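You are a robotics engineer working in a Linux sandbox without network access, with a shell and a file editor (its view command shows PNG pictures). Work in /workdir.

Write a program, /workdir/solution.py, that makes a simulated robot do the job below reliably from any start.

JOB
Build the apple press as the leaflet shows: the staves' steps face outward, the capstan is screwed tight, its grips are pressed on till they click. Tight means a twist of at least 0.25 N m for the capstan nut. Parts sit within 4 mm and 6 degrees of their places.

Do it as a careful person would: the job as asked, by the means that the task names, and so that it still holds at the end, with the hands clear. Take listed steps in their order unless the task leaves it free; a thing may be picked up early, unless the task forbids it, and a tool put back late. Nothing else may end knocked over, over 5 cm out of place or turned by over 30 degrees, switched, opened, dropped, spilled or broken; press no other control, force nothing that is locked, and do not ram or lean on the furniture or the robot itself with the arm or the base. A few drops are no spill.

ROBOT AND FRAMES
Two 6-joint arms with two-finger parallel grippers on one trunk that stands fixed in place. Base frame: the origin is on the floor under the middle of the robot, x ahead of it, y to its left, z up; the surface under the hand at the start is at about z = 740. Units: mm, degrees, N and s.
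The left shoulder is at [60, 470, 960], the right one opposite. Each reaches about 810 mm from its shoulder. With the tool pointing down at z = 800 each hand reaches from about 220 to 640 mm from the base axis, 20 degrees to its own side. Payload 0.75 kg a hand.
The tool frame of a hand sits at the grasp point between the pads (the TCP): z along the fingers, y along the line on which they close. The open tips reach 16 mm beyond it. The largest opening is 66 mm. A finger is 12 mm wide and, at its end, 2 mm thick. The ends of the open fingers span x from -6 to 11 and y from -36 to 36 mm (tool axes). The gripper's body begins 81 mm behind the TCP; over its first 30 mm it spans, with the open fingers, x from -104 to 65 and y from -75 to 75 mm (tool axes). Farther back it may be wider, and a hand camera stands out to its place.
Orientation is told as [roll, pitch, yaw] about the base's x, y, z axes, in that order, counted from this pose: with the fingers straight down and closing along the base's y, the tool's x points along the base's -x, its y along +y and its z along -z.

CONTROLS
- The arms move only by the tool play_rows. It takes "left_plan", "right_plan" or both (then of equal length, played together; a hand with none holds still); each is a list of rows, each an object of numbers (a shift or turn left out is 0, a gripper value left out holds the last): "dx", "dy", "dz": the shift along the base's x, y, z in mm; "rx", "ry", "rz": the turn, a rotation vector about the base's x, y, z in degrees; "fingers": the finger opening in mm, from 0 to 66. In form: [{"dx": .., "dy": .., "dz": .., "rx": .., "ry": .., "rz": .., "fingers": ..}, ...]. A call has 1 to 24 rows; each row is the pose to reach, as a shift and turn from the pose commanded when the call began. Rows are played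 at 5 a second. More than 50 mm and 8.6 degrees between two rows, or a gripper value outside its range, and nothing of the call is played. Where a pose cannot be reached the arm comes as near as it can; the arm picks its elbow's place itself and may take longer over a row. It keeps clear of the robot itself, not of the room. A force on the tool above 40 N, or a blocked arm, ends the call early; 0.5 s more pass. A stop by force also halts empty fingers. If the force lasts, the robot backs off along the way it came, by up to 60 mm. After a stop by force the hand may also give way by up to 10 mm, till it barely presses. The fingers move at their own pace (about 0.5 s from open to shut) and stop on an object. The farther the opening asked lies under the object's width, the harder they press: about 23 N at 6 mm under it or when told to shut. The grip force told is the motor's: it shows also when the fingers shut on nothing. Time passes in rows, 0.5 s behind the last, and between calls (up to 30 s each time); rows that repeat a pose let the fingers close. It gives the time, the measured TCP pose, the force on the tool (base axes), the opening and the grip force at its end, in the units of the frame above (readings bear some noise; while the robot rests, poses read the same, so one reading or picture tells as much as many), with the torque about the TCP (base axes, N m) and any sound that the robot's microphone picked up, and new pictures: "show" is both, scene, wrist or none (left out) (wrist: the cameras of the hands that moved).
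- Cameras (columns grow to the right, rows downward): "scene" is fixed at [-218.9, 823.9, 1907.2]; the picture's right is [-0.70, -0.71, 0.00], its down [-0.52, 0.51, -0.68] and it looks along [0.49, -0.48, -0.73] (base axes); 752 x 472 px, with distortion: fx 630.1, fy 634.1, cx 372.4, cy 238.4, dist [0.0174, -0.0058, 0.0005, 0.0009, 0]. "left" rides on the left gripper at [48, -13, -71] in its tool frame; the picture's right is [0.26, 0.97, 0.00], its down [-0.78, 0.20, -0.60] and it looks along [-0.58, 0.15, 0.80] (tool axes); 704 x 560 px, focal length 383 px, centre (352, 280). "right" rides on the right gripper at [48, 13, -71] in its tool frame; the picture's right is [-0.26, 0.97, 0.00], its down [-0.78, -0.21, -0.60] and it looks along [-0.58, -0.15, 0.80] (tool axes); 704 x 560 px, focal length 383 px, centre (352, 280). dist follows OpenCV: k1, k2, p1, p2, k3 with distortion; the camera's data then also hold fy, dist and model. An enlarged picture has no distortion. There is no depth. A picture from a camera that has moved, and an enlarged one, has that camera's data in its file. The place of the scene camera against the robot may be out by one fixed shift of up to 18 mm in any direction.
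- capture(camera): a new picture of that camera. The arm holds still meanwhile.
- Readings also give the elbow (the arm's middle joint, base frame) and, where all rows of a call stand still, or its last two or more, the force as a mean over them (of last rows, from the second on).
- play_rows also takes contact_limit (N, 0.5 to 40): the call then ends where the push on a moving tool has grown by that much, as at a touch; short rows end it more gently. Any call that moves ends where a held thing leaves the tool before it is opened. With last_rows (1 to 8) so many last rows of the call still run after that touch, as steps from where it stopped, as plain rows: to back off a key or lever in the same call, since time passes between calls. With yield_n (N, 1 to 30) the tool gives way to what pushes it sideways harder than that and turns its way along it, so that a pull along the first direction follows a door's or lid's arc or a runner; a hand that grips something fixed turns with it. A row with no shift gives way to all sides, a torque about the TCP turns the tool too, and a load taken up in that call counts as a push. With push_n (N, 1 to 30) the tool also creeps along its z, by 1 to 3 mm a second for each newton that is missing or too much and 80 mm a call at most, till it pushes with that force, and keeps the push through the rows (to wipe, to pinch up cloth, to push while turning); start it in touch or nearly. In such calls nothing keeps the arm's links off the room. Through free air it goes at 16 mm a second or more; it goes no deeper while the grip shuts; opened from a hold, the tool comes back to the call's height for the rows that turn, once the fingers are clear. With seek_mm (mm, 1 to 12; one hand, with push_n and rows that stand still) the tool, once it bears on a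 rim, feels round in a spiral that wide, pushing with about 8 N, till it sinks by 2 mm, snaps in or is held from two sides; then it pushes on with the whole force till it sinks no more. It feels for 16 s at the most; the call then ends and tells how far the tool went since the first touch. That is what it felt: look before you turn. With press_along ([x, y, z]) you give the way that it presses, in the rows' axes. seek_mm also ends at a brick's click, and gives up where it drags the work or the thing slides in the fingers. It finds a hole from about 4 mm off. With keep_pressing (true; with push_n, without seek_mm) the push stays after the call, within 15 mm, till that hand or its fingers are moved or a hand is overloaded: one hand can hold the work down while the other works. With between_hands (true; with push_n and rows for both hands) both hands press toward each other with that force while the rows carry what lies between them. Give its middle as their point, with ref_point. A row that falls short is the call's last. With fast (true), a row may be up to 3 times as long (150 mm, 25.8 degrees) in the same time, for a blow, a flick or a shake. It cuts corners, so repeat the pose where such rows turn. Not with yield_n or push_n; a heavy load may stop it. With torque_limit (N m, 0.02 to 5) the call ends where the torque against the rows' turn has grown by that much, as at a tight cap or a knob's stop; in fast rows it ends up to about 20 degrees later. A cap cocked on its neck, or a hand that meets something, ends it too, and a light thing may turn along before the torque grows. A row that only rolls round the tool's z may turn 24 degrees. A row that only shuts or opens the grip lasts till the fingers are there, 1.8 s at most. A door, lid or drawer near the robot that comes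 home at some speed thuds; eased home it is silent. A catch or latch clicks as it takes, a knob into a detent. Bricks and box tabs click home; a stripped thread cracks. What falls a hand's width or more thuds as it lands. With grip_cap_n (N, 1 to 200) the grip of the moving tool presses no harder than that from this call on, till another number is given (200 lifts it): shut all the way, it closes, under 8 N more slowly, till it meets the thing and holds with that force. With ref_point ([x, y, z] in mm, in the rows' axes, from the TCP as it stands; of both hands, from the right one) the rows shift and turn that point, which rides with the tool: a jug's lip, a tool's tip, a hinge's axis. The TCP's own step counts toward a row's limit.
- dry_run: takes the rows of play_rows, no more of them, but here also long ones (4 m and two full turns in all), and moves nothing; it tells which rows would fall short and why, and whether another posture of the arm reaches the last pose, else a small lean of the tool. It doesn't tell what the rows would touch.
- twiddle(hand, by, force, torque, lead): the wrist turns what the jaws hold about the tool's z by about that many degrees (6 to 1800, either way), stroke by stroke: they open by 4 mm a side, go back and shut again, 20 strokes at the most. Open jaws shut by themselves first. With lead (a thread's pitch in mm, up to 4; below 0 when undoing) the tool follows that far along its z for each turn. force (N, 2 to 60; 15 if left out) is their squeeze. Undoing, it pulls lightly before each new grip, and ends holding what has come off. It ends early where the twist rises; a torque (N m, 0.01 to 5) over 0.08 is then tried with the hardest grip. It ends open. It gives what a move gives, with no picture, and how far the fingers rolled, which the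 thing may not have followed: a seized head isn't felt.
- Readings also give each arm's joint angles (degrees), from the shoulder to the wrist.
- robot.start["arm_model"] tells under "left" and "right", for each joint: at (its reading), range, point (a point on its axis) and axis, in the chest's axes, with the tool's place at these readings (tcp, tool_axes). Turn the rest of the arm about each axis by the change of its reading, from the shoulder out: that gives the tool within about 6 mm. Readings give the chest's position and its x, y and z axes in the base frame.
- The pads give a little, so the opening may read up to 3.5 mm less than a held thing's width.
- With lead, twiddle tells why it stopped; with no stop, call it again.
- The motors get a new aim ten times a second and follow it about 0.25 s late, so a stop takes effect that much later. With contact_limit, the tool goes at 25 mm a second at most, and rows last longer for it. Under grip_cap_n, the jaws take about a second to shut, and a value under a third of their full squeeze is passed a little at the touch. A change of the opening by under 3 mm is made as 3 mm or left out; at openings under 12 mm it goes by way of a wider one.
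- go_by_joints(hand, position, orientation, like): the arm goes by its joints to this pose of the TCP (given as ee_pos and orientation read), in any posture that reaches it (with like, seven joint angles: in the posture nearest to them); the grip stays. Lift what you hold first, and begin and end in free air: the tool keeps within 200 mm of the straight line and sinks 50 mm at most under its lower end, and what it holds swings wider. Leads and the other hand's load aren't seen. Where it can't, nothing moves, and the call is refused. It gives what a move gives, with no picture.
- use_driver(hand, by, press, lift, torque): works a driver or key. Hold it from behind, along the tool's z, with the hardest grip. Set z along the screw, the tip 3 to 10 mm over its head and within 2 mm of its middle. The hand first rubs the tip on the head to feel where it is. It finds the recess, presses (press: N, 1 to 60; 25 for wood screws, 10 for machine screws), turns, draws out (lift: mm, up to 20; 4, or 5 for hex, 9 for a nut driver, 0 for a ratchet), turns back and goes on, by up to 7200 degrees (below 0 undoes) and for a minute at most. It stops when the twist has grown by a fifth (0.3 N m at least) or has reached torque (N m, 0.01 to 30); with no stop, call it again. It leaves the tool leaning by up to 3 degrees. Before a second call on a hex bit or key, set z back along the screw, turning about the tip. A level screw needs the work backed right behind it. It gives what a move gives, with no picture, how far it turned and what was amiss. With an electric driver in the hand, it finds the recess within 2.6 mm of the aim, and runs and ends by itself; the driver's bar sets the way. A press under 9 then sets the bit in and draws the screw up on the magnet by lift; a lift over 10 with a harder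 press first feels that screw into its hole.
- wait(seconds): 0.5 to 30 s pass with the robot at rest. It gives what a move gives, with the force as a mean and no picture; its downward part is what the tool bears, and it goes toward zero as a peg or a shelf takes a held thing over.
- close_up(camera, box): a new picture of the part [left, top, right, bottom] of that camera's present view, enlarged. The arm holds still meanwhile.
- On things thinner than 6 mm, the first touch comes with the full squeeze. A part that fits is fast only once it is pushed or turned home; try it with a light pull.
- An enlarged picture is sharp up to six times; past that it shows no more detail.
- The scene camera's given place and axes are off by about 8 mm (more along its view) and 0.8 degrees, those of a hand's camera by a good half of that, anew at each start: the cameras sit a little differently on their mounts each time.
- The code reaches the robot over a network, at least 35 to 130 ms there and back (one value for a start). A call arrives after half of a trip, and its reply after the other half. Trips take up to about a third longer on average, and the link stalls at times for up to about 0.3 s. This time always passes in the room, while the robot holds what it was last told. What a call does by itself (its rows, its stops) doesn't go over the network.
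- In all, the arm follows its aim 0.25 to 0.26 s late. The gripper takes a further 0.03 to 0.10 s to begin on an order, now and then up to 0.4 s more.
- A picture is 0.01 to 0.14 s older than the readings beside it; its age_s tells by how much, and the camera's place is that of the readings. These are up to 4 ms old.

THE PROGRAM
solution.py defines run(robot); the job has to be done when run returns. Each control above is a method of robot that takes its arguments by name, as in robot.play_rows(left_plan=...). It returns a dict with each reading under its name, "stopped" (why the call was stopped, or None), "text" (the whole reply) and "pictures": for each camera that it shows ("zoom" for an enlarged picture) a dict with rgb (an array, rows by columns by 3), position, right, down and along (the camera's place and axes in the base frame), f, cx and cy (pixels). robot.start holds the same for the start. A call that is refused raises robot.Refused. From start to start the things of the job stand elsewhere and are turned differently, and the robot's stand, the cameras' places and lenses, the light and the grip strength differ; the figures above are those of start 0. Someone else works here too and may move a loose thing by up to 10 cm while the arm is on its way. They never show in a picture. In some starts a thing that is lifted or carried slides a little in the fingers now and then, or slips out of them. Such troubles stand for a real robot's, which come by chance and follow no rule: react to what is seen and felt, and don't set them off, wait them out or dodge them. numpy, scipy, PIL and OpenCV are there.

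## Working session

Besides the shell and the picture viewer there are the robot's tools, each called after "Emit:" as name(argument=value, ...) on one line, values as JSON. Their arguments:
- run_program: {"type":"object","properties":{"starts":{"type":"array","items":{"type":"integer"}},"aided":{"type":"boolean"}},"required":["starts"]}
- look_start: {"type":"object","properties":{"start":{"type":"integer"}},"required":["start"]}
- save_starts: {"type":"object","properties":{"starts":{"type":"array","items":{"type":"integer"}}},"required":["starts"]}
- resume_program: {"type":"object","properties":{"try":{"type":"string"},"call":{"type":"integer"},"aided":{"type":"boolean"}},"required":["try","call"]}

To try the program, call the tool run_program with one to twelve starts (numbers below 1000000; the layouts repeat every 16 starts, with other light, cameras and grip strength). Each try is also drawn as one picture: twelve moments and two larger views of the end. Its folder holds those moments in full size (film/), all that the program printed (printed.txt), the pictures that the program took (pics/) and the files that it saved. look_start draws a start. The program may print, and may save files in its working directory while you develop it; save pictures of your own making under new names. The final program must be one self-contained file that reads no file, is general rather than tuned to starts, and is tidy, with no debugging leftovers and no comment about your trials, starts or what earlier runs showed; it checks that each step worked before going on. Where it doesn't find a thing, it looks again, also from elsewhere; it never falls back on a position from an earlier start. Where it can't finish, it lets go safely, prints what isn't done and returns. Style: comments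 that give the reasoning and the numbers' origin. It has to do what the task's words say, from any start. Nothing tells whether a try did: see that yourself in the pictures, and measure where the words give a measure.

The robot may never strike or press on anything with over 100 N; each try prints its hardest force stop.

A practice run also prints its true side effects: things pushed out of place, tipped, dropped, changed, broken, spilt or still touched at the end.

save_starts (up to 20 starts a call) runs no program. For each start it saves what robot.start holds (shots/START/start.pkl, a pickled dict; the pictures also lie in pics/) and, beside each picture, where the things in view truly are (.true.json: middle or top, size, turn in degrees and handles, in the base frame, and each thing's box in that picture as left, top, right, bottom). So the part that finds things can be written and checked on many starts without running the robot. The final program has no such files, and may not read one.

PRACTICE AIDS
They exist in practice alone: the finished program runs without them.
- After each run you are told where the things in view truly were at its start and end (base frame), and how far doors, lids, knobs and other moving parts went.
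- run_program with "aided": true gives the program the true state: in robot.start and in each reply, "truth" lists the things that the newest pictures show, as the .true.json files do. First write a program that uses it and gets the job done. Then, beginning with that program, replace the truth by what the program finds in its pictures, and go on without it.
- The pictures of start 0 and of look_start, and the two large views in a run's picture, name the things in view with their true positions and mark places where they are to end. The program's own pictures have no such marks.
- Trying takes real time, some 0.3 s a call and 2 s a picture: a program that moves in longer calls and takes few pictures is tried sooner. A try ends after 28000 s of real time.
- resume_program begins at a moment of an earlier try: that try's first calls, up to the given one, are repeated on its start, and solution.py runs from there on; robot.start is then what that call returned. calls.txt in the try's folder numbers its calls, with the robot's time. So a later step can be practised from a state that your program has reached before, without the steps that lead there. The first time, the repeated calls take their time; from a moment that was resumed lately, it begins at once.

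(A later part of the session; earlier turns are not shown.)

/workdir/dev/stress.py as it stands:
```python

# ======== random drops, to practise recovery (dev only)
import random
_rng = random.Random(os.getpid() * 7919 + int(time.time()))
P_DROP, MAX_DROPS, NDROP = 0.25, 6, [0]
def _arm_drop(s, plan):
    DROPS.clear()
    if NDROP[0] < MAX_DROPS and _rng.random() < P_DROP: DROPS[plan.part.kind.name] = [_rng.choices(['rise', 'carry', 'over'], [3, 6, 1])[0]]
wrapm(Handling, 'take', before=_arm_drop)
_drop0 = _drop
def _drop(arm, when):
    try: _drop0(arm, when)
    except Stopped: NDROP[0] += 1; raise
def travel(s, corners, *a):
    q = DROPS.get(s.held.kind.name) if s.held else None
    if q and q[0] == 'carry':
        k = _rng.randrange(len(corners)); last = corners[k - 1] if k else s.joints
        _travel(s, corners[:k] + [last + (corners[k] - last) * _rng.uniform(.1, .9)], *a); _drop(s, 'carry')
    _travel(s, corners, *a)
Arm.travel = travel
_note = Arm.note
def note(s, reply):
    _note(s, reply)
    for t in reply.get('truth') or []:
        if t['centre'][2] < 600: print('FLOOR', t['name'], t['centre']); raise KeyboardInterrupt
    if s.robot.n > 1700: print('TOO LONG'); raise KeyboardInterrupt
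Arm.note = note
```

Emit:
run_program(starts=[49,50,52,54,55,58,61,62], aided=true)

```text
start 49: the program ran to its end; ended at 1416 s after 522 calls; force stops 0; side effects: none; picture: runs/042_start49/film.png
truly, at the start (base frame, mm): strainer plate middle [353.0, -217.0, 747.0], turned -139.0 degrees; pressing board middle [347.0, -363.0, 754.0], turned -173.0 degrees; spacer block middle [305.0, 79.0, 753.0], turned -66.0 degrees; spacer block middle [489.0, -124.0, 753.0], turned 9.0 degrees; thrust collar middle [634.0, -80.0, 744.0], turned -45.0 degrees; stave middle [296.0, 340.0, 798.0], turned -90.0 degrees; stave middle [296.0, 260.0, 798.0], turned -90.0 degrees; stave middle [342.0, 340.0, 798.0], turned -90.0 degrees; stave middle [342.0, 260.0, 798.0], turned -90.0 degrees; stave middle [388.0, 340.0, 798.0], turned -90.0 degrees; stave middle [388.0, 260.0, 798.0], turned -90.0 degrees; stave middle [434.0, 340.0, 798.0], turned -90.0 degrees; stave middle [434.0, 260.0, 798.0], turned -90.0 degrees; basket hoop middle [591.0, 371.0, 748.0], turned 53.0 degrees; capstan nut middle [590.0, -418.0, 757.0], turned -87.0 degrees; capstan grip middle [553.0, -298.0, 753.0], turned 17.0 degrees
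truly, at the end (base frame, mm): strainer plate middle [484.0, 49.0, 799.0], turned -34.0 degrees; pressing board middle [485.0, 49.0, 820.0], turned 5.0 degrees; spacer block middle [485.0, 50.0, 847.0], turned -109.0 degrees; spacer block middle [485.0, 49.0, 873.0], turned -35.0 degrees; thrust collar middle [484.0, 49.0, 890.0], turned -28.0 degrees; stave middle [442.0, 100.0, 848.0], turned -135.0 degrees; stave middle [244.0, 148.0, 745.0], turned -12.0 degrees; stave middle [551.0, 50.0, 844.0], turned 90.0 degrees; stave middle [485.0, 116.0, 844.0], turned -180.0 degrees; stave middle [485.0, -16.0, 844.0], turned 0.0 degrees; stave middle [327.0, 200.0, 749.0], turned -93.0 degrees; stave middle [532.0, 96.0, 844.0], turned 135.0 degrees; stave middle [532.0, 3.0, 844.0], turned 45.0 degrees; basket hoop middle [591.0, 371.0, 748.0], turned 53.0 degrees; capstan nut middle [590.0, -418.0, 757.0], turned -87.0 degrees; capstan grip middle [553.0, -298.0, 753.0], turned 17.0 degrees
o stand a stave in a slot: no hand can get at the stave.
checkpoint 520 trouble
Not done: stand a stave in a slot; stand a stave in a slot; stand a stave in a slot; put the hoop on the staves; put the capstan nut on the spindle; screw the capstan nut tight; put a grip on the capstan; put a grip on the capstan; try the nut with the grips on; centre the basket.
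                                                                                                                                                                                                                                                                                                                                                                                                                                                                                                                                                                                                                                                                                                                                                                                                                                                                                                                                                                                                                                                                                                                                                                                                                                                                                                                                                                                                                                                                                                                                                                                                                                                                                                                                                                                                                                                                                                                                                                                                                                                                                                                                                                                    
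END left 10 calls 522 cpu 144 MB 553

start 50: the program ran to its end; ended at 2840 s after 1118 calls; force stops 0; side effects: none; picture: runs/042_start50/film.png
truly, at the start (base frame, mm): strainer plate middle [327.0, 128.0, 747.0], turned -10.0 degrees; pressing board middle [323.0, -232.0, 754.0], turned 100.0 degrees; spacer block middle [320.0, -95.0, 753.0], turned -161.0 degrees; spacer block middle [449.0, -189.0, 753.0], turned 59.0 degrees; thrust collar middle [421.0, -99.0, 744.0], turned 17.0 degrees; stave middle [296.0, 340.0, 798.0], turned -90.0 degrees; stave middle [296.0, 260.0, 798.0], turned -90.0 degrees; stave middle [342.0, 340.0, 798.0], turned -90.0 degrees; stave middle [342.0, 260.0, 798.0], turned -90.0 degrees; stave middle [388.0, 340.0, 798.0], turned -90.0 degrees; stave middle [388.0, 260.0, 798.0], turned -90.0 degrees; stave middle [434.0, 340.0, 798.0], turned -90.0 degrees; stave middle [434.0, 260.0, 798.0], turned -90.0 degrees; basket hoop middle [588.0, 376.0, 748.0], turned 15.0 degrees; capstan nut middle [577.0, -205.0, 757.0], turned -75.0 degrees; capstan grip middle [319.0, -333.0, 753.0], turned 12.0 degrees
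truly, at the end (base frame, mm): strainer plate middle [484.0, 50.0, 799.0], turned -69.0 degrees; pressing board middle [486.0, 50.0, 820.0], turned -37.0 degrees; spacer block middle [485.0, 49.0, 873.0], turned -107.0 degrees; spacer block middle [484.0, 50.0, 847.0], turned -1.0 degrees; thrust collar middle [485.0, 49.0, 890.0], turned 80.0 degrees; stave middle [531.0, 97.0, 845.0], turned 135.0 degrees; stave middle [485.0, 116.0, 844.0], turned -180.0 degrees; stave middle [551.0, 50.0, 844.0], turned 90.0 degrees; stave middle [438.0, 4.0, 844.0], turned -45.0 degrees; stave middle [531.0, 3.0, 845.0], turned 45.0 degrees; stave middle [438.0, 97.0, 844.0], turned -135.0 degrees; stave middle [485.0, -16.0, 844.0], turned 0.0 degrees; stave middle [419.0, 50.0, 845.0], turned -90.0 degrees; basket hoop middle [485.0, 50.0, 889.0], turned 0.0 degrees; capstan nut middle [485.0, 50.0, 912.0], turned -129.0 degrees; capstan grip middle [448.0, 3.0, 934.0], turned -123.0 degrees
0. 0.] [5.2, 2.3, -0.7] [462.5 -11.1 928.4] {'snap'}
    #1110 wind True
checkpoint 1112 
== #1112 t=2819 cpu=211 centre the basket (1)
     fit sight_base base 0.68/174 [-0.2 -0.1  0.1] [ 0. -0.  0.]
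     fit refit basket hoop 0.75/369 [-0.3 -0.6  0.3] [ 0.  -0.2 -0.2]
     refit True [-0.3 -0.6 89.3] yaw -0.2 [-0.2 -0. ]
checkpoint 1117 
The press is built.
                                                                                                                                                                                                                                                                                                                                                                                                                                                                                                                                                                                                                                                                                                                                                                                                                                                                                                                                                                                                                                                                                                                                                                                                                                                                                                                                                                                                                                                                                                                                                                                                                                                                                                                                                                                                                                                                                                                                                                                                                                                                                                                                                                                    
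END left 0 calls 1118 cpu 212 MB 559

start 52: the program ran to its end; ended at 2107 s after 761 calls; force stops 0; side effects: none; picture: runs/042_start52/film.png
truly, at the start (base frame, mm): strainer plate middle [297.0, -37.0, 747.0], turned 29.0 degrees; pressing board middle [360.0, -203.0, 754.0], turned 147.0 degrees; spacer block middle [708.0, -304.0, 753.0], turned 87.0 degrees; spacer block middle [542.0, -349.0, 753.0], turned -33.0 degrees; thrust collar middle [453.0, -92.0, 744.0], turned 161.0 degrees; stave middle [296.0, 340.0, 798.0], turned -90.0 degrees; stave middle [296.0, 260.0, 798.0], turned -90.0 degrees; stave middle [342.0, 340.0, 798.0], turned -90.0 degrees; stave middle [342.0, 260.0, 798.0], turned -90.0 degrees; stave middle [388.0, 340.0, 798.0], turned -90.0 degrees; stave middle [388.0, 260.0, 798.0], turned -90.0 degrees; stave middle [434.0, 340.0, 798.0], turned -90.0 degrees; stave middle [434.0, 260.0, 798.0], turned -90.0 degrees; basket hoop middle [561.0, 289.0, 748.0], turned 38.0 degrees; capstan nut middle [591.0, -86.0, 757.0], turned 157.0 degrees; capstan grip middle [416.0, -428.0, 753.0], turned 59.0 degrees
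truly, at the end (base frame, mm): strainer plate middle [485.0, 50.0, 799.0], turned 74.0 degrees; pressing board middle [485.0, 50.0, 820.0], turned 62.0 degrees; spacer block middle [485.0, 50.0, 873.0], turned 164.0 degrees; spacer block middle [486.0, 50.0, 847.0], turned -64.0 degrees; thrust collar middle [485.0, 50.0, 890.0], turned 108.0 degrees; stave middle [419.0, 50.0, 844.0], turned -90.0 degrees; stave middle [439.0, 3.0, 844.0], turned -45.0 degrees; stave middle [551.0, 50.0, 845.0], turned 90.0 degrees; stave middle [485.0, 116.0, 844.0], turned 180.0 degrees; stave middle [438.0, 96.0, 844.0], turned -135.0 degrees; stave middle [532.0, 96.0, 844.0], turned 135.0 degrees; stave middle [485.0, -16.0, 844.0], turned 0.0 degrees; stave middle [532.0, 3.0, 845.0], turned 45.0 degrees; basket hoop middle [486.0, 50.0, 889.0], turned 0.0 degrees; capstan nut middle [657.0, -50.0, 754.0], turned 127.0 degrees; capstan grip middle [416.0, -428.0, 753.0], turned 59.0 degrees
 capstan nut on the spindle (6)
  #759 SHOVE capstan nut [661. -50. 755.] None
Trying to put the capstan nut on the spindle: no hand can get at the capstan nut.
checkpoint 759 trouble
Not done: put the capstan nut on the spindle; screw the capstan nut tight; put a grip on the capstan; put a grip on the capstan; try the nut with the grips on; centre the basket.
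                                                                                                                                                                                                                                                                                                                                                                                                                                                                                                                                                                                                                                                                                                                                                                                                                                                                                                                                                                                                                                                                                                                                                                                                                                                                                                                                                                                                                                                                                                                                                                                                                                                                                                                                                                                                                                                                                                                                                                                                                                                                                                                                                                                    
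END left 6 calls 761 cpu 199 MB 581

start 54: the program ran to its end; ended at 2395 s after 955 calls; force stops 0; side effects: none; picture: runs/042_start54/film.png
truly, at the start (base frame, mm): strainer plate middle [341.0, -224.0, 747.0], turned 20.0 degrees; pressing board middle [488.0, -385.0, 754.0], turned 179.0 degrees; spacer block middle [494.0, -255.0, 753.0], turned -107.0 degrees; spacer block middle [356.0, -2.0, 753.0], turned -84.0 degrees; thrust collar middle [645.0, -301.0, 744.0], turned 62.0 degrees; stave middle [296.0, 240.0, 798.0], turned -90.0 degrees; stave middle [296.0, 160.0, 798.0], turned -90.0 degrees; stave middle [342.0, 240.0, 798.0], turned -90.0 degrees; stave middle [342.0, 160.0, 798.0], turned -90.0 degrees; stave middle [388.0, 240.0, 798.0], turned -90.0 degrees; stave middle [388.0, 160.0, 798.0], turned -90.0 degrees; stave middle [434.0, 240.0, 798.0], turned -90.0 degrees; stave middle [434.0, 160.0, 798.0], turned -90.0 degrees; basket hoop middle [543.0, 311.0, 748.0], turned 176.0 degrees; capstan nut middle [601.0, -168.0, 757.0], turned 62.0 degrees; capstan grip middle [721.0, -253.0, 753.0], turned 148.0 degrees
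truly, at the end (base frame, mm): strainer plate middle [484.0, -51.0, 799.0], turned -42.0 degrees; pressing board middle [484.0, -51.0, 820.0], turned -77.0 degrees; spacer block middle [485.0, -51.0, 847.0], turned -124.0 degrees; spacer block middle [484.0, -49.0, 873.0], turned -173.0 degrees; thrust collar middle [484.0, -51.0, 890.0], turned 87.0 degrees; stave middle [421.0, -50.0, 845.0], turned -90.0 degrees; stave middle [485.0, 16.0, 844.0], turned 180.0 degrees; stave middle [438.0, -4.0, 845.0], turned -135.0 degrees; stave middle [531.0, -3.0, 844.0], turned 135.0 degrees; stave middle [438.0, -96.0, 844.0], turned -45.0 degrees; stave middle [531.0, -96.0, 845.0], turned 45.0 degrees; stave middle [484.0, -116.0, 845.0], turned 0.0 degrees; basket hoop middle [484.0, -49.0, 889.0], turned 180.0 degrees; capstan nut middle [485.0, -50.0, 912.0], turned 37.0 degrees; capstan grip middle [533.0, -14.0, 934.0], turned 179.0 degrees; capstan grip middle [437.0, -86.0, 934.0], turned 154.0 degrees
44.7 [-0.2 -0. ]
     fit refit basket hoop 0.85/117 [ 1.8 -1.6  0.2] [0.2 0.1 0.1]
     refit True [ 1.4  0.  88.9] yaw 44.8 [-0.1 -0.2]
     fit sight_base base 0.63/172 [-0.1  0.4 -0. ] [ 0. -0. -0.]
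     fit refit basket hoop 0.77/429 [-1.8  1.7 -0.1] [-0.   0.1  0.2]
     refit True [-0.4  1.7 88.8] yaw 44.9 [ 0.1 -0.2]
checkpoint 954 
The press is built.
                                                                                                                                                                                                                                                                                                                                                                                                                                                                                                                                                                                                                                                                                                                                                                                                                                                                                                                                                                                                                                                                                                                                                                                                                                                                                                                                                                                                                                                                                                                                                                                                                                                                                                                                                                                                                                                                                                                                                                                                                                                                                                                                                                                    
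END left 0 calls 955 cpu 158 MB 549

start 55: the program ran to its end; ended at 2048 s after 822 calls; force stops 0; side effects: none; picture: runs/042_start55/film.png
truly, at the start (base frame, mm): strainer plate middle [341.0, 62.0, 747.0], turned -84.0 degrees; pressing board middle [354.0, -305.0, 754.0], turned -127.0 degrees; spacer block middle [301.0, 225.0, 753.0], turned 128.0 degrees; spacer block middle [638.0, -240.0, 753.0], turned -86.0 degrees; thrust collar middle [706.0, -302.0, 744.0], turned 23.0 degrees; stave middle [296.0, 440.0, 798.0], turned -90.0 degrees; stave middle [296.0, 360.0, 798.0], turned -90.0 degrees; stave middle [342.0, 440.0, 798.0], turned -90.0 degrees; stave middle [342.0, 360.0, 798.0], turned -90.0 degrees; stave middle [388.0, 440.0, 798.0], turned -90.0 degrees; stave middle [388.0, 360.0, 798.0], turned -90.0 degrees; stave middle [434.0, 440.0, 798.0], turned -90.0 degrees; stave middle [434.0, 360.0, 798.0], turned -90.0 degrees; basket hoop middle [569.0, 360.0, 748.0], turned 25.0 degrees; capstan nut middle [576.0, 19.0, 757.0], turned 141.0 degrees; capstan grip middle [612.0, -78.0, 753.0], turned 44.0 degrees
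truly, at the end (base frame, mm): pressing board middle [485.0, 150.0, 820.0], turned 21.0 degrees; spacer block middle [486.0, 150.0, 847.0], turned -38.0 degrees; spacer block middle [485.0, 150.0, 873.0], turned 65.0 degrees; thrust collar middle [485.0, 149.0, 890.0], turned 177.0 degrees; stave middle [439.0, 103.0, 844.0], turned -45.0 degrees; stave middle [438.0, 196.0, 844.0], turned -135.0 degrees; stave middle [419.0, 150.0, 844.0], turned -90.0 degrees; stave middle [486.0, 216.0, 845.0], turned -180.0 degrees; stave middle [532.0, 196.0, 844.0], turned 135.0 degrees; stave middle [531.0, 103.0, 844.0], turned 45.0 degrees; stave middle [485.0, 84.0, 844.0], turned 0.0 degrees; stave middle [551.0, 150.0, 845.0], turned 90.0 degrees; basket hoop middle [486.0, 150.0, 889.0], turned 45.0 degrees; capstan nut middle [485.0, 150.0, 912.0], turned 83.0 degrees; capstan grip middle [492.0, 210.0, 934.0], turned 54.0 degrees; capstan grip middle [478.0, 90.0, 934.0], turned -156.0 degrees
 [0. 0. 0.] [-0.2, -0.6, -2.0] [469.3 208.3 926.5] {'snap'}
    #816 wind True
checkpoint 818 
== #818 t=2035 cpu=121 centre the basket (1)
     fit sight_base base 0.44/177 [-0.2 -0.1  0. ] [-0.  0.  0.]
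     fit refit basket hoop 0.79/318 [ 0.6 -0.3 -0.3] [-0.1  0.2 -0. ]
     refit True [ 0.6 -0.3 88.7] yaw 45.0 [0.2 0.1]
checkpoint 820 
The press is built.
                                                                                                                                                                                                                                                                                                                                                                                                                                                                                                                                                                                                                                                                                                                                                                                                                                                                                                                                                                                                                                                                                                                                                                                                                                                                                                                                                                                                                                                                                                                                                                                                                                                                                                                                                                                                                                                                                                                                                                                                                                                                                                                                                                                    
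END left 0 calls 822 cpu 122 MB 520

start 58: the program ran to its end; ended at 2183 s after 798 calls; force stops 0; side effects: cider stave1 on the floor; picture: runs/042_start58/film.png
truly, at the start (base frame, mm): strainer plate middle [304.0, 30.0, 747.0], turned 115.0 degrees; pressing board middle [399.0, -333.0, 754.0], turned -174.0 degrees; spacer block middle [410.0, -123.0, 753.0], turned 16.0 degrees; spacer block middle [333.0, -219.0, 753.0], turned -103.0 degrees; thrust collar middle [576.0, 11.0, 744.0], turned -82.0 degrees; stave middle [296.0, 440.0, 798.0], turned -90.0 degrees; stave middle [296.0, 360.0, 798.0], turned -90.0 degrees; stave middle [342.0, 440.0, 798.0], turned -90.0 degrees; stave middle [342.0, 360.0, 798.0], turned -90.0 degrees; stave middle [388.0, 440.0, 798.0], turned -90.0 degrees; stave middle [388.0, 360.0, 798.0], turned -90.0 degrees; stave middle [434.0, 440.0, 798.0], turned -90.0 degrees; stave middle [434.0, 360.0, 798.0], turned -90.0 degrees; basket hoop middle [575.0, 326.0, 748.0], turned -25.0 degrees; capstan nut middle [563.0, -100.0, 757.0], turned -93.0 degrees; capstan grip middle [502.0, -370.0, 753.0], turned -140.0 degrees
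truly, at the end (base frame, mm): pressing board middle [485.0, 150.0, 820.0], turned 149.0 degrees; spacer block middle [485.0, 150.0, 873.0], turned -38.0 degrees; spacer block middle [485.0, 150.0, 847.0], turned 20.0 degrees; thrust collar middle [485.0, 150.0, 890.0], turned 142.0 degrees; stave middle [485.0, 83.0, 844.0], turned 0.0 degrees; stave middle [-300.0, 470.0, 46.0], turned -179.0 degrees; stave middle [532.0, 103.0, 844.0], turned 45.0 degrees; stave middle [485.0, 215.0, 844.0], turned -180.0 degrees; stave middle [438.0, 197.0, 844.0], turned -135.0 degrees; stave middle [532.0, 196.0, 844.0], turned 135.0 degrees; stave middle [551.0, 150.0, 844.0], turned 90.0 degrees; basket hoop middle [575.0, 326.0, 748.0], turned -25.0 degrees; capstan nut middle [563.0, -100.0, 757.0], turned -93.0 degrees; capstan grip middle [502.0, -370.0, 753.0], turned -140.0 degrees
-0.5  0.7 -0.2] [-0.1  0.2  1. ]
     fit approach stave 0.78/135 [ 0.6 -0.2 -0.1] [-0.1 -0.3 -0.1]
     fit check_hold stave 0.79/102 [ 0.1  0.3 -0.6] [-0.2 -0.1  0. ]
    #797 taken gap 9.9
  #798 play_rows stopped in row 11 (left hand): the held thing left the tool; the commanded pose is now the measured one ['heard: thud']
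FLOOR stave [-226.0, 452.0, 79.0]
                                                                                                                                                                                                                                                                                                                                                                                                                                                                                                                                                                                                                                                                                                                                                                                                                                                                                                                                                                                                                                                                                                                                                                                                                                                                                                                                                                                                                                                                                                                                                                                                                                                                                                                                                                                                                                                                                                                                                                                                                                                                                                                                                                                    
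END left 8 calls 798 cpu 167 MB 571

start 61: the program ran to its end; ended at 2933 s after 1091 calls; force stops 0; side effects: none; picture: runs/042_start61/film.png
truly, at the start (base frame, mm): strainer plate middle [452.0, -312.0, 747.0], turned -14.0 degrees; pressing board middle [505.0, -507.0, 754.0], turned 129.0 degrees; spacer block middle [361.0, -515.0, 753.0], turned 84.0 degrees; spacer block middle [319.0, 14.0, 753.0], turned -20.0 degrees; thrust collar middle [601.0, -141.0, 744.0], turned 111.0 degrees; stave middle [296.0, 240.0, 798.0], turned -90.0 degrees; stave middle [296.0, 160.0, 798.0], turned -90.0 degrees; stave middle [342.0, 240.0, 798.0], turned -90.0 degrees; stave middle [342.0, 160.0, 798.0], turned -90.0 degrees; stave middle [388.0, 240.0, 798.0], turned -90.0 degrees; stave middle [388.0, 160.0, 798.0], turned -90.0 degrees; stave middle [434.0, 240.0, 798.0], turned -90.0 degrees; stave middle [434.0, 160.0, 798.0], turned -90.0 degrees; basket hoop middle [622.0, 325.0, 748.0], turned -53.0 degrees; capstan nut middle [599.0, -312.0, 757.0], turned -122.0 degrees; capstan grip middle [734.0, -320.0, 753.0], turned 65.0 degrees
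truly, at the end (base frame, mm): pressing board middle [484.0, -50.0, 820.0], turned 143.0 degrees; spacer block middle [485.0, -50.0, 847.0], turned -23.0 degrees; spacer block middle [486.0, -50.0, 873.0], turned 26.0 degrees; thrust collar middle [484.0, -50.0, 890.0], turned 36.0 degrees; stave middle [484.0, 16.0, 844.0], turned -180.0 degrees; stave middle [484.0, -116.0, 845.0], turned 0.0 degrees; stave middle [551.0, -50.0, 845.0], turned 90.0 degrees; stave middle [531.0, -97.0, 845.0], turned 44.0 degrees; stave middle [438.0, -3.0, 844.0], turned -135.0 degrees; stave middle [438.0, -97.0, 844.0], turned -45.0 degrees; stave middle [532.0, -3.0, 844.0], turned 135.0 degrees; stave middle [419.0, -50.0, 844.0], turned -90.0 degrees; basket hoop middle [486.0, -50.0, 889.0], turned -45.0 degrees; capstan grip middle [771.0, -312.0, 752.0], turned -16.0 degrees; capstan grip middle [427.0, -64.0, 934.0], turned -92.0 degrees
 capstan: no hand can get at the capstan grip.
checkpoint 1089 trouble
== #1089 t=2910 cpu=342 put a grip on the capstan (3)
  #1089 SHOVE capstan grip [ 768. -311.  752.] None
Trying to put a grip on the capstan: no hand can get at the capstan grip.
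checkpoint 1089 trouble
Not done: put a grip on the capstan; try the nut with the grips on; centre the basket.
                                                                                                                                                                                                                                                                                                                                                                                                                                                                                                                                                                                                                                                                                                                                                                                                                                                                                                                                                                                                                                                                                                                                                                                                                                                                                                                                                                                                                                                                                                                                                                                                                                                                                                                                                                                                                                                                                                                                                                                                                                                                                                                                                                                    
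END left 3 calls 1091 cpu 343 MB 612

start 62: the program ran to its end; ended at 2837 s after 1094 calls; force stops 0; side effects: none; picture: runs/042_start62/film.png
truly, at the start (base frame, mm): strainer plate middle [388.0, 7.0, 747.0], turned 131.0 degrees; pressing board middle [318.0, -261.0, 754.0], turned 171.0 degrees; spacer block middle [672.0, -298.0, 753.0], turned -118.0 degrees; spacer block middle [546.0, -229.0, 753.0], turned 161.0 degrees; thrust collar middle [522.0, -56.0, 744.0], turned 62.0 degrees; stave middle [296.0, 440.0, 798.0], turned -90.0 degrees; stave middle [296.0, 360.0, 798.0], turned -90.0 degrees; stave middle [342.0, 440.0, 798.0], turned -90.0 degrees; stave middle [342.0, 360.0, 798.0], turned -90.0 degrees; stave middle [388.0, 440.0, 798.0], turned -90.0 degrees; stave middle [388.0, 360.0, 798.0], turned -90.0 degrees; stave middle [434.0, 440.0, 798.0], turned -90.0 degrees; stave middle [434.0, 360.0, 798.0], turned -90.0 degrees; basket hoop middle [584.0, 423.0, 748.0], turned -180.0 degrees; capstan nut middle [655.0, -84.0, 757.0], turned 56.0 degrees; capstan grip middle [501.0, 30.0, 753.0], turned -150.0 degrees
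truly, at the end (base frame, mm): pressing board middle [485.0, 150.0, 820.0], turned -35.0 degrees; spacer block middle [484.0, 149.0, 873.0], turned -178.0 degrees; spacer block middle [484.0, 150.0, 847.0], turned 27.0 degrees; thrust collar middle [485.0, 149.0, 890.0], turned 63.0 degrees; stave middle [419.0, 149.0, 844.0], turned -90.0 degrees; stave middle [531.0, 103.0, 844.0], turned 45.0 degrees; stave middle [438.0, 197.0, 844.0], turned -135.0 degrees; stave middle [485.0, 216.0, 844.0], turned 180.0 degrees; stave middle [532.0, 197.0, 844.0], turned 135.0 degrees; stave middle [485.0, 83.0, 844.0], turned 0.0 degrees; stave middle [551.0, 150.0, 845.0], turned 90.0 degrees; stave middle [439.0, 103.0, 844.0], turned -45.0 degrees; basket hoop middle [485.0, 150.0, 889.0], turned -180.0 degrees; capstan nut middle [485.0, 150.0, 912.0], turned 68.0 degrees; capstan grip middle [508.0, 205.0, 934.0], turned 59.0 degrees; capstan grip middle [462.0, 94.0, 934.0], turned -157.0 degrees
. 0. 0.] [-0.2, -1.8, -0.9] [487.4 208.9 930.4] {'snap'}
    #1088 wind True
checkpoint 1090 
== #1090 t=2824 cpu=226 centre the basket (1)
     fit sight_base base 0.47/199 [ 0.1  0.1 -0. ] [-0. -0. -0.]
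     fit refit basket hoop 0.68/373 [ 0.2 -0.2 -0.5] [0.1 0.2 0.2]
     refit True [ 0.2 -0.2 88.5] yaw 0.2 [ 0.2 -0.1]
checkpoint 1092 
The press is built.
                                                                                                                                                                                                                                                                                                                                                                                                                                                                                                                                                                                                                                                                                                                                                                                                                                                                                                                                                                                                                                                                                                                                                                                                                                                                                                                                                                                                                                                                                                                                                                                                                                                                                                                                                                                                                                                                                                                                                                                                                                                                                                                                                                                    
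END left 0 calls 1094 cpu 226 MB 561
```

```bash
cd /workdir; for s in 49 50 52 54 55 58 61 62; do echo "## $s"; grep -E 'INJECTED|^Trying|FLOOR|SEARCHED|SHOVE' runs/042_start$s/printed.txt | sed 's/Trying to //; s/: the .* arm was stopped: .*left the tool.*/ REAL SLIP/; s/np.float64//; s/array//; s/ cpu.*//; s/  */ /g' | grep -v 'injected drop' | cut -c1-110 | uniq | head -22; done
```

```text
## 49
put the thrust collar on the spindle REAL SLIP
 #196 SEARCHED True [635.7 -73.5 738.7] [-0. 0. 1.]
 #309 INJECTED DROP over [530. 102. 828.]
 #323 SEARCHED True [531.5 101.2 792.9] [-0.01 -0.1 1. ]
 #358 INJECTED DROP carry [464. 179. 878.]
 #382 SEARCHED True [377.2 201.8 752.5] [-1. 0. -0.07]
 #462 INJECTED DROP carry [319. 226. 799.]
 #486 SEARCHED True [252.8 201.7 745.4] [-1. 0. 0.]
 #499 INJECTED DROP over [439. 101. 826.]
 #520 SEARCHED False False False
 #520 SHOVE stave [325. 203. 749.] None
 #520 SHOVE stave [242. 150. 745.] None
stand a stave in a slot: no hand can get at the stave.
 #520 SHOVE stave [325. 203. 749.] None
 #520 SHOVE stave [242. 150. 745.] None
stand a stave in a slot: no hand can get at the stave.
 #520 SHOVE stave [325. 203. 749.] None
 #520 SHOVE stave [242. 150. 745.] None
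stand a stave in a slot: no hand can get at the stave.
 #520 SHOVE stave [325. 203. 749.] None
 #520 SHOVE stave [242. 150. 745.] None
stand a stave in a slot: no hand can get at the stave.
## 50
 #137 INJECTED DROP rise [324. -99. 772.]
 #149 SEARCHED True [326. -98.7 738.4] [-0.01 0. 1. ]
put the spacer block on the spindle REAL SLIP
 #171 SEARCHED True [332.4 -94.2 739.6] [-0. -0. 1.]
 #288 INJECTED DROP carry [432. 141. 827.]
 #313 SEARCHED True [384. 139.5 745.2] [-1. -0.06 0.01]
 #327 INJECTED DROP rise [383. 138. 780.]
 #351 SEARCHED True [383.2 137.4 744.7] [-1. -0. 0.]
 #386 INJECTED DROP carry [330. -83. 814.]
 #398 SEARCHED True [ 311.3 -103.4 744.9] [1. 0. 0.]
stand a stave in a slot REAL SLIP
 #425 SEARCHED True [400. 249.5 765. ] [ 1. -0. 0.01]
 #462 INJECTED DROP rise [ 410. -165. 773.]
 #474 SEARCHED True [ 409.6 -165.6 738.7] [-0. -0. 1.]
 #513 INJECTED DROP carry [430. 230. 805.]
 #526 SEARCHED True [432.1 190.1 752.6] [ 0.96 -0.27 -0.01]
## 52
 #102 SEARCHED True [456.7 -91.2 740.6] [-0. 0. 1.]
 #188 INJECTED DROP rise [ 709. -305. 777.]
 #199 SEARCHED True [ 710.2 -304.1 743.9] [-0. -0. 1.]
 #210 INJECTED DROP carry [ 709. -270. 802.]
 #227 SEARCHED True [ 780.1 -271.6 744.2] [-0. 0. 1.]
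 #227 SHOVE spacer block [ 780. -272. 757.] ('right', (10.1), ([ -0., -78.]), 'stave')
 #273 SEARCHED True [ 780. -339.5 744.4] [-0. 0. 1.]
 #334 INJECTED DROP over [553. 50. 829.]
 #353 SEARCHED True [554.6 50.3 793.2] [ 0. -0. 1.]
 #413 INJECTED DROP over [534. 99. 828.]
 #427 SEARCHED True [534.6 97.6 797.4] [-0.02 0.13 0.99]
stand a stave in a slot: things round the stave aren't where they were.
 #628 INJECTED DROP carry [592. -84. 873.]
 #640 SEARCHED True [ 534.6 -102. 756.6] [-0.01 1. 0. ]
 #640 SHOVE capstan nut [ 552. -102. 757.] ('right', (10.0), ([40., 16.]), 'hand')
 #657 SEARCHED True [563.1 -93.7 754.8] [0. 1. 0.]
 #657 SHOVE capstan nut [578. -85. 755.] ('right', (12.5), ([40., 16.]), 'hand')
 #674 SEARCHED True [591.6 -79.1 756.8] [-0. 1. 0.]
 #674 SHOVE capstan nut [603. -66. 757.] ('right', (15.5), ([43., 0.]), 'hand')
 #691 SEARCHED True [611. -79.2 754.8] [0.01 1. 0. ]
 #691 SHOVE capstan nut [622. -67. 755.] ('right', (26.8), ([43., 0.]), 'hand')
 #717 SEARCHED True [630.5 -79.7 754.2] [ 0.01 1. -0. ]
## 54
bring the parts within reach: the right arm can't reach that far.
 #87 SEARCHED True [ 698.7 -245.2 752. ] [-1. -0. 0.03]
 #170 INJECTED DROP carry [469. -1. 936.]
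 #186 SEARCHED True [461.4 111.2 749.1] [-0.38 0. 0.92]
 #243 INJECTED DROP carry [ 646. -301. 861.]
 #256 SEARCHED True [ 644.4 -299.5 738.8] [-0.01 0. 1. ]
 #292 INJECTED DROP rise [294. 239. 780.]
 #312 SEARCHED True [290.2 130.2 766.2] [ 0.08 -1. -0.06]
 #335 INJECTED DROP over [545. -51. 825.]
 #405 INJECTED DROP carry [395. 101. 811.]
 #421 SEARCHED True [393.6 101.8 739.2] [ 0.01 -0. 1. ]
stand a stave in a slot: things round the stave aren't where they were.
 #577 SEARCHED True [293.5 237.9 766.2] [ 0.01 -1. -0.01]
 #593 INJECTED DROP carry [420. 2. 832.]
 #612 SEARCHED True [553.1 129.2 743.6] [1. 0. 0.01]
## 55
 #228 INJECTED DROP carry [330. 0. 816.]
 #240 SEARCHED True [328.5 2.1 741. ] [-0. -0. 1.]
put the thrust collar on the spindle REAL SLIP
 #261 SEARCHED True [329.4 3.9 740.9] [-0. 0. 1.]
 #345 INJECTED DROP carry [472. 387. 822.]
 #357 SEARCHED True [471.4 402.2 763.7] [-1. -0. 0.]
 #390 INJECTED DROP rise [337. 361. 780.]
## 58
 #81 INJECTED DROP over [485. 147. 928.]
 #115 SEARCHED True [486. 144.8 904. ] [-0.53 -0. 0.85]
 #143 INJECTED DROP rise [477. 682. 771.]
 #156 SEARCHED True [475.9 681.4 739.2] [-0. -0. 1.]
 #225 INJECTED DROP rise [ 407. -125. 771.]
 #240 SEARCHED True [ 404.3 -124. 739.2] [-0. 0. 1.]
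 #254 INJECTED DROP rise [ 405. -123. 770.]
 #268 SEARCHED True [ 407. -118.9 739. ] [-0. 0. 1.]
 #283 INJECTED DROP carry [387. 40. 951.]
 #311 SEARCHED False False False
 #346 INJECTED DROP rise [292. 3. 772.]
 #360 SEARCHED True [295.5 -4.5 737.9] [-0. 0. 1.]
 #373 SEARCHED False False False
put the spacer block on the spindle REAL SLIP
 #403 SEARCHED True [301.9 -1.7 739.2] [-0. 0. 1.]
 #419 SEARCHED False False False
 #531 SEARCHED True [ 295. -282.1 763.6] [-1. 0. 0.01]
FLOOR stave [-226.0, 452.0, 79.0]
## 61
 #71 SHOVE capstan grip [ 730. -318. 752.] ('right', (7.1), ([ 30., -72.]), 'stave')
 #87 INJECTED DROP carry [ 691. -288. 834.]
 #89 SHOVE capstan grip [ 730. -318. 752.] ('right', (6.9), ([ 30., -72.]), 'stave')
bring the parts within reach REAL SLIP
 #102 SHOVE capstan grip [ 730. -318. 752.] ('right', (7.1), ([ -0., -43.]), 'stave')
bring the parts within reach: the right hand stays 9 mm off its aim.
 #115 SHOVE capstan grip [ 730. -318. 752.] ('right', (7.7), ([ -0., -78.]), 'stave')
 #162 SEARCHED True [ 759.7 -313.3 749.9] [-1. -0. 0.04]
 #162 SHOVE capstan grip [ 755. -333. 751.] ('right', (8.1), ([ -0., -55.]), 'stave')
 #174 INJECTED DROP carry [289. 245. 859.]
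 #176 SHOVE capstan grip [ 755. -333. 751.] ('right', (7.8), ([ -0., -43.]), 'stave')
bring the parts within reach: things round the stave aren't where they were.
 #180 SHOVE capstan grip [ 755. -333. 751.] ('right', (9.4), ([ -0., -43.]), 'stave')
bring the parts within reach: the right arm finds no free way.
 #201 SHOVE capstan grip [ 755. -333. 751.] ('right', (5.7), ([ 16., -40.]), 'stave')
 #212 INJECTED DROP rise [ 521. -240. 774.]
 #214 SHOVE capstan grip [ 755. -333. 751.] ('right', (14.6), ([ 16., -40.]), 'hand')
 #259 INJECTED DROP carry [ 544. -431. 804.]
 #271 SEARCHED True [ 542.5 -437.7 739.1] [-0.01 -0. 1. ]
put the spacer block on the spindle REAL SLIP
 #339 SEARCHED True [335.1 27.8 739.9] [-0. 0. 1.]
 #355 INJECTED DROP over [481. -50. 930.]
## 62
 #63 SHOVE capstan grip [500. 32. 752.] ('left', (5.2), ([-40., -16.]), 'stave')
 #104 SEARCHED True [446.7 15.8 751.3] [-1. 0. 0.04]
 #184 INJECTED DROP rise [ 546. -230. 775.]
 #197 SEARCHED True [ 548.8 -231.8 739.2] [-0. -0. 1.]
 #305 INJECTED DROP carry [489. 140. 940.]
 #329 SEARCHED True [506.1 3.6 740. ] [-0. -0. 1.]
 #389 INJECTED DROP carry [483. 315. 877.]
 #409 SEARCHED True [438.4 297.3 745.4] [-1. 0. 0.]
stand a stave in a slot: the stave has moved.
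 #431 INJECTED DROP carry [468. 338. 796.]
 #447 SEARCHED True [473.9 355.2 763.1] [-1. 0. 0.01]
stand a stave in a slot: things round the stave aren't where they were.
 #511 SEARCHED True [387.8 442.2 747.4] [-0.21 -0. 0.98]
 #538 INJECTED DROP rise [481. 633. 774.]
 #550 SEARCHED True [480.4 632.7 739.8] [0. 0. 1.]
stand a stave in a slot: things round the stave aren't where they were.
 #590 SEARCHED True [341.7 360.3 747. ] [-0.21 0. 0.98]
 #601 INJECTED DROP rise [343. 360. 782.]
stand a stave in a slot: the left arm finds no free way.
```

```bash
cd /workdir && ls src dev runs | head -150 && wc -l src/*
```

```text
dev:
b1.py
b2.py
b3.py
b4.py
b5.py
blocks.py
body.py
build.py
c1.py
c2.py
c3.py
cases.py
col0.py
d0.py
d1.py
e0.py
ed.py
f1.py
f2.py
fs.py
hook.py
j0.py
j1.py
k0.py
layouts.py
lib.py
m1.py
m10.py
m11.py
m12.py
m13.py
m2.py
m3.py
m4.py
m5.py
m6.py
m7.py
m8.py
m9.py
meas.py
meas2.py
meas3.py
meas4.py
meas5.py
meas6.py
mont.py
ms.py
ms_grip.py
ms_nut.py
ms_nut2.py
ms_nut3.py
n0.py
n1.py
o0.py
o1.py
p0.py
p1.py
p2.py
q0.py
q1.py
q2.py
q3.py
r.py
r0.py
rt.py
s0.py
sm
stress.py
t1.py
t2.py
tr.py
trace.py
v0.py
v1.py
v2.py
world.py
x
x0.py

runs:
002_start1
003_start1
004_start1
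005_start1
006_start1
007_start1
008_start1
009_start1
009_start2
010_start1
011_start0
011_start11
011_start2
011_start3
011_start5
011_start6
011_start8
011_start9
012_start0
013_start0
014_start0
015_start0
016_start0
017_start0
018_start0
019_start0
020_start0
021_start0
022_start0
023_start0
024_start0
025_start0
026_start0
027_start0
028_start0
029_start0
030_start0
031_start0
032_start0
033_start0
034_start0
035_start1
035_start5
035_start8
035_start9
036_start16
036_start17
036_start18
036_start19
036_start20
036_start21
036_start22
036_start23
037_start24
037_start25
037_start26
037_start27
037_start28
037_start29
037_start30
037_start31
037_start32
037_start33
037_start34
037_start35
038_start38
038_start40
038_start41
038_start42
   113 src/10_math.py
   113 src/20_mesh.py
    87 src/30_models.py
   124 src/35_kinds.py
   273 src/40_vision.py
    79 src/45_search.py
   171 src/47_hunt.py
   133 src/50_kin.py
   228 src/55_arm.py
   171 src/60_space.py
   370 src/70_cell.py
   206 src/75_planning.py
   304 src/80_handling.py
   321 src/90_job.py
  2693 total
```

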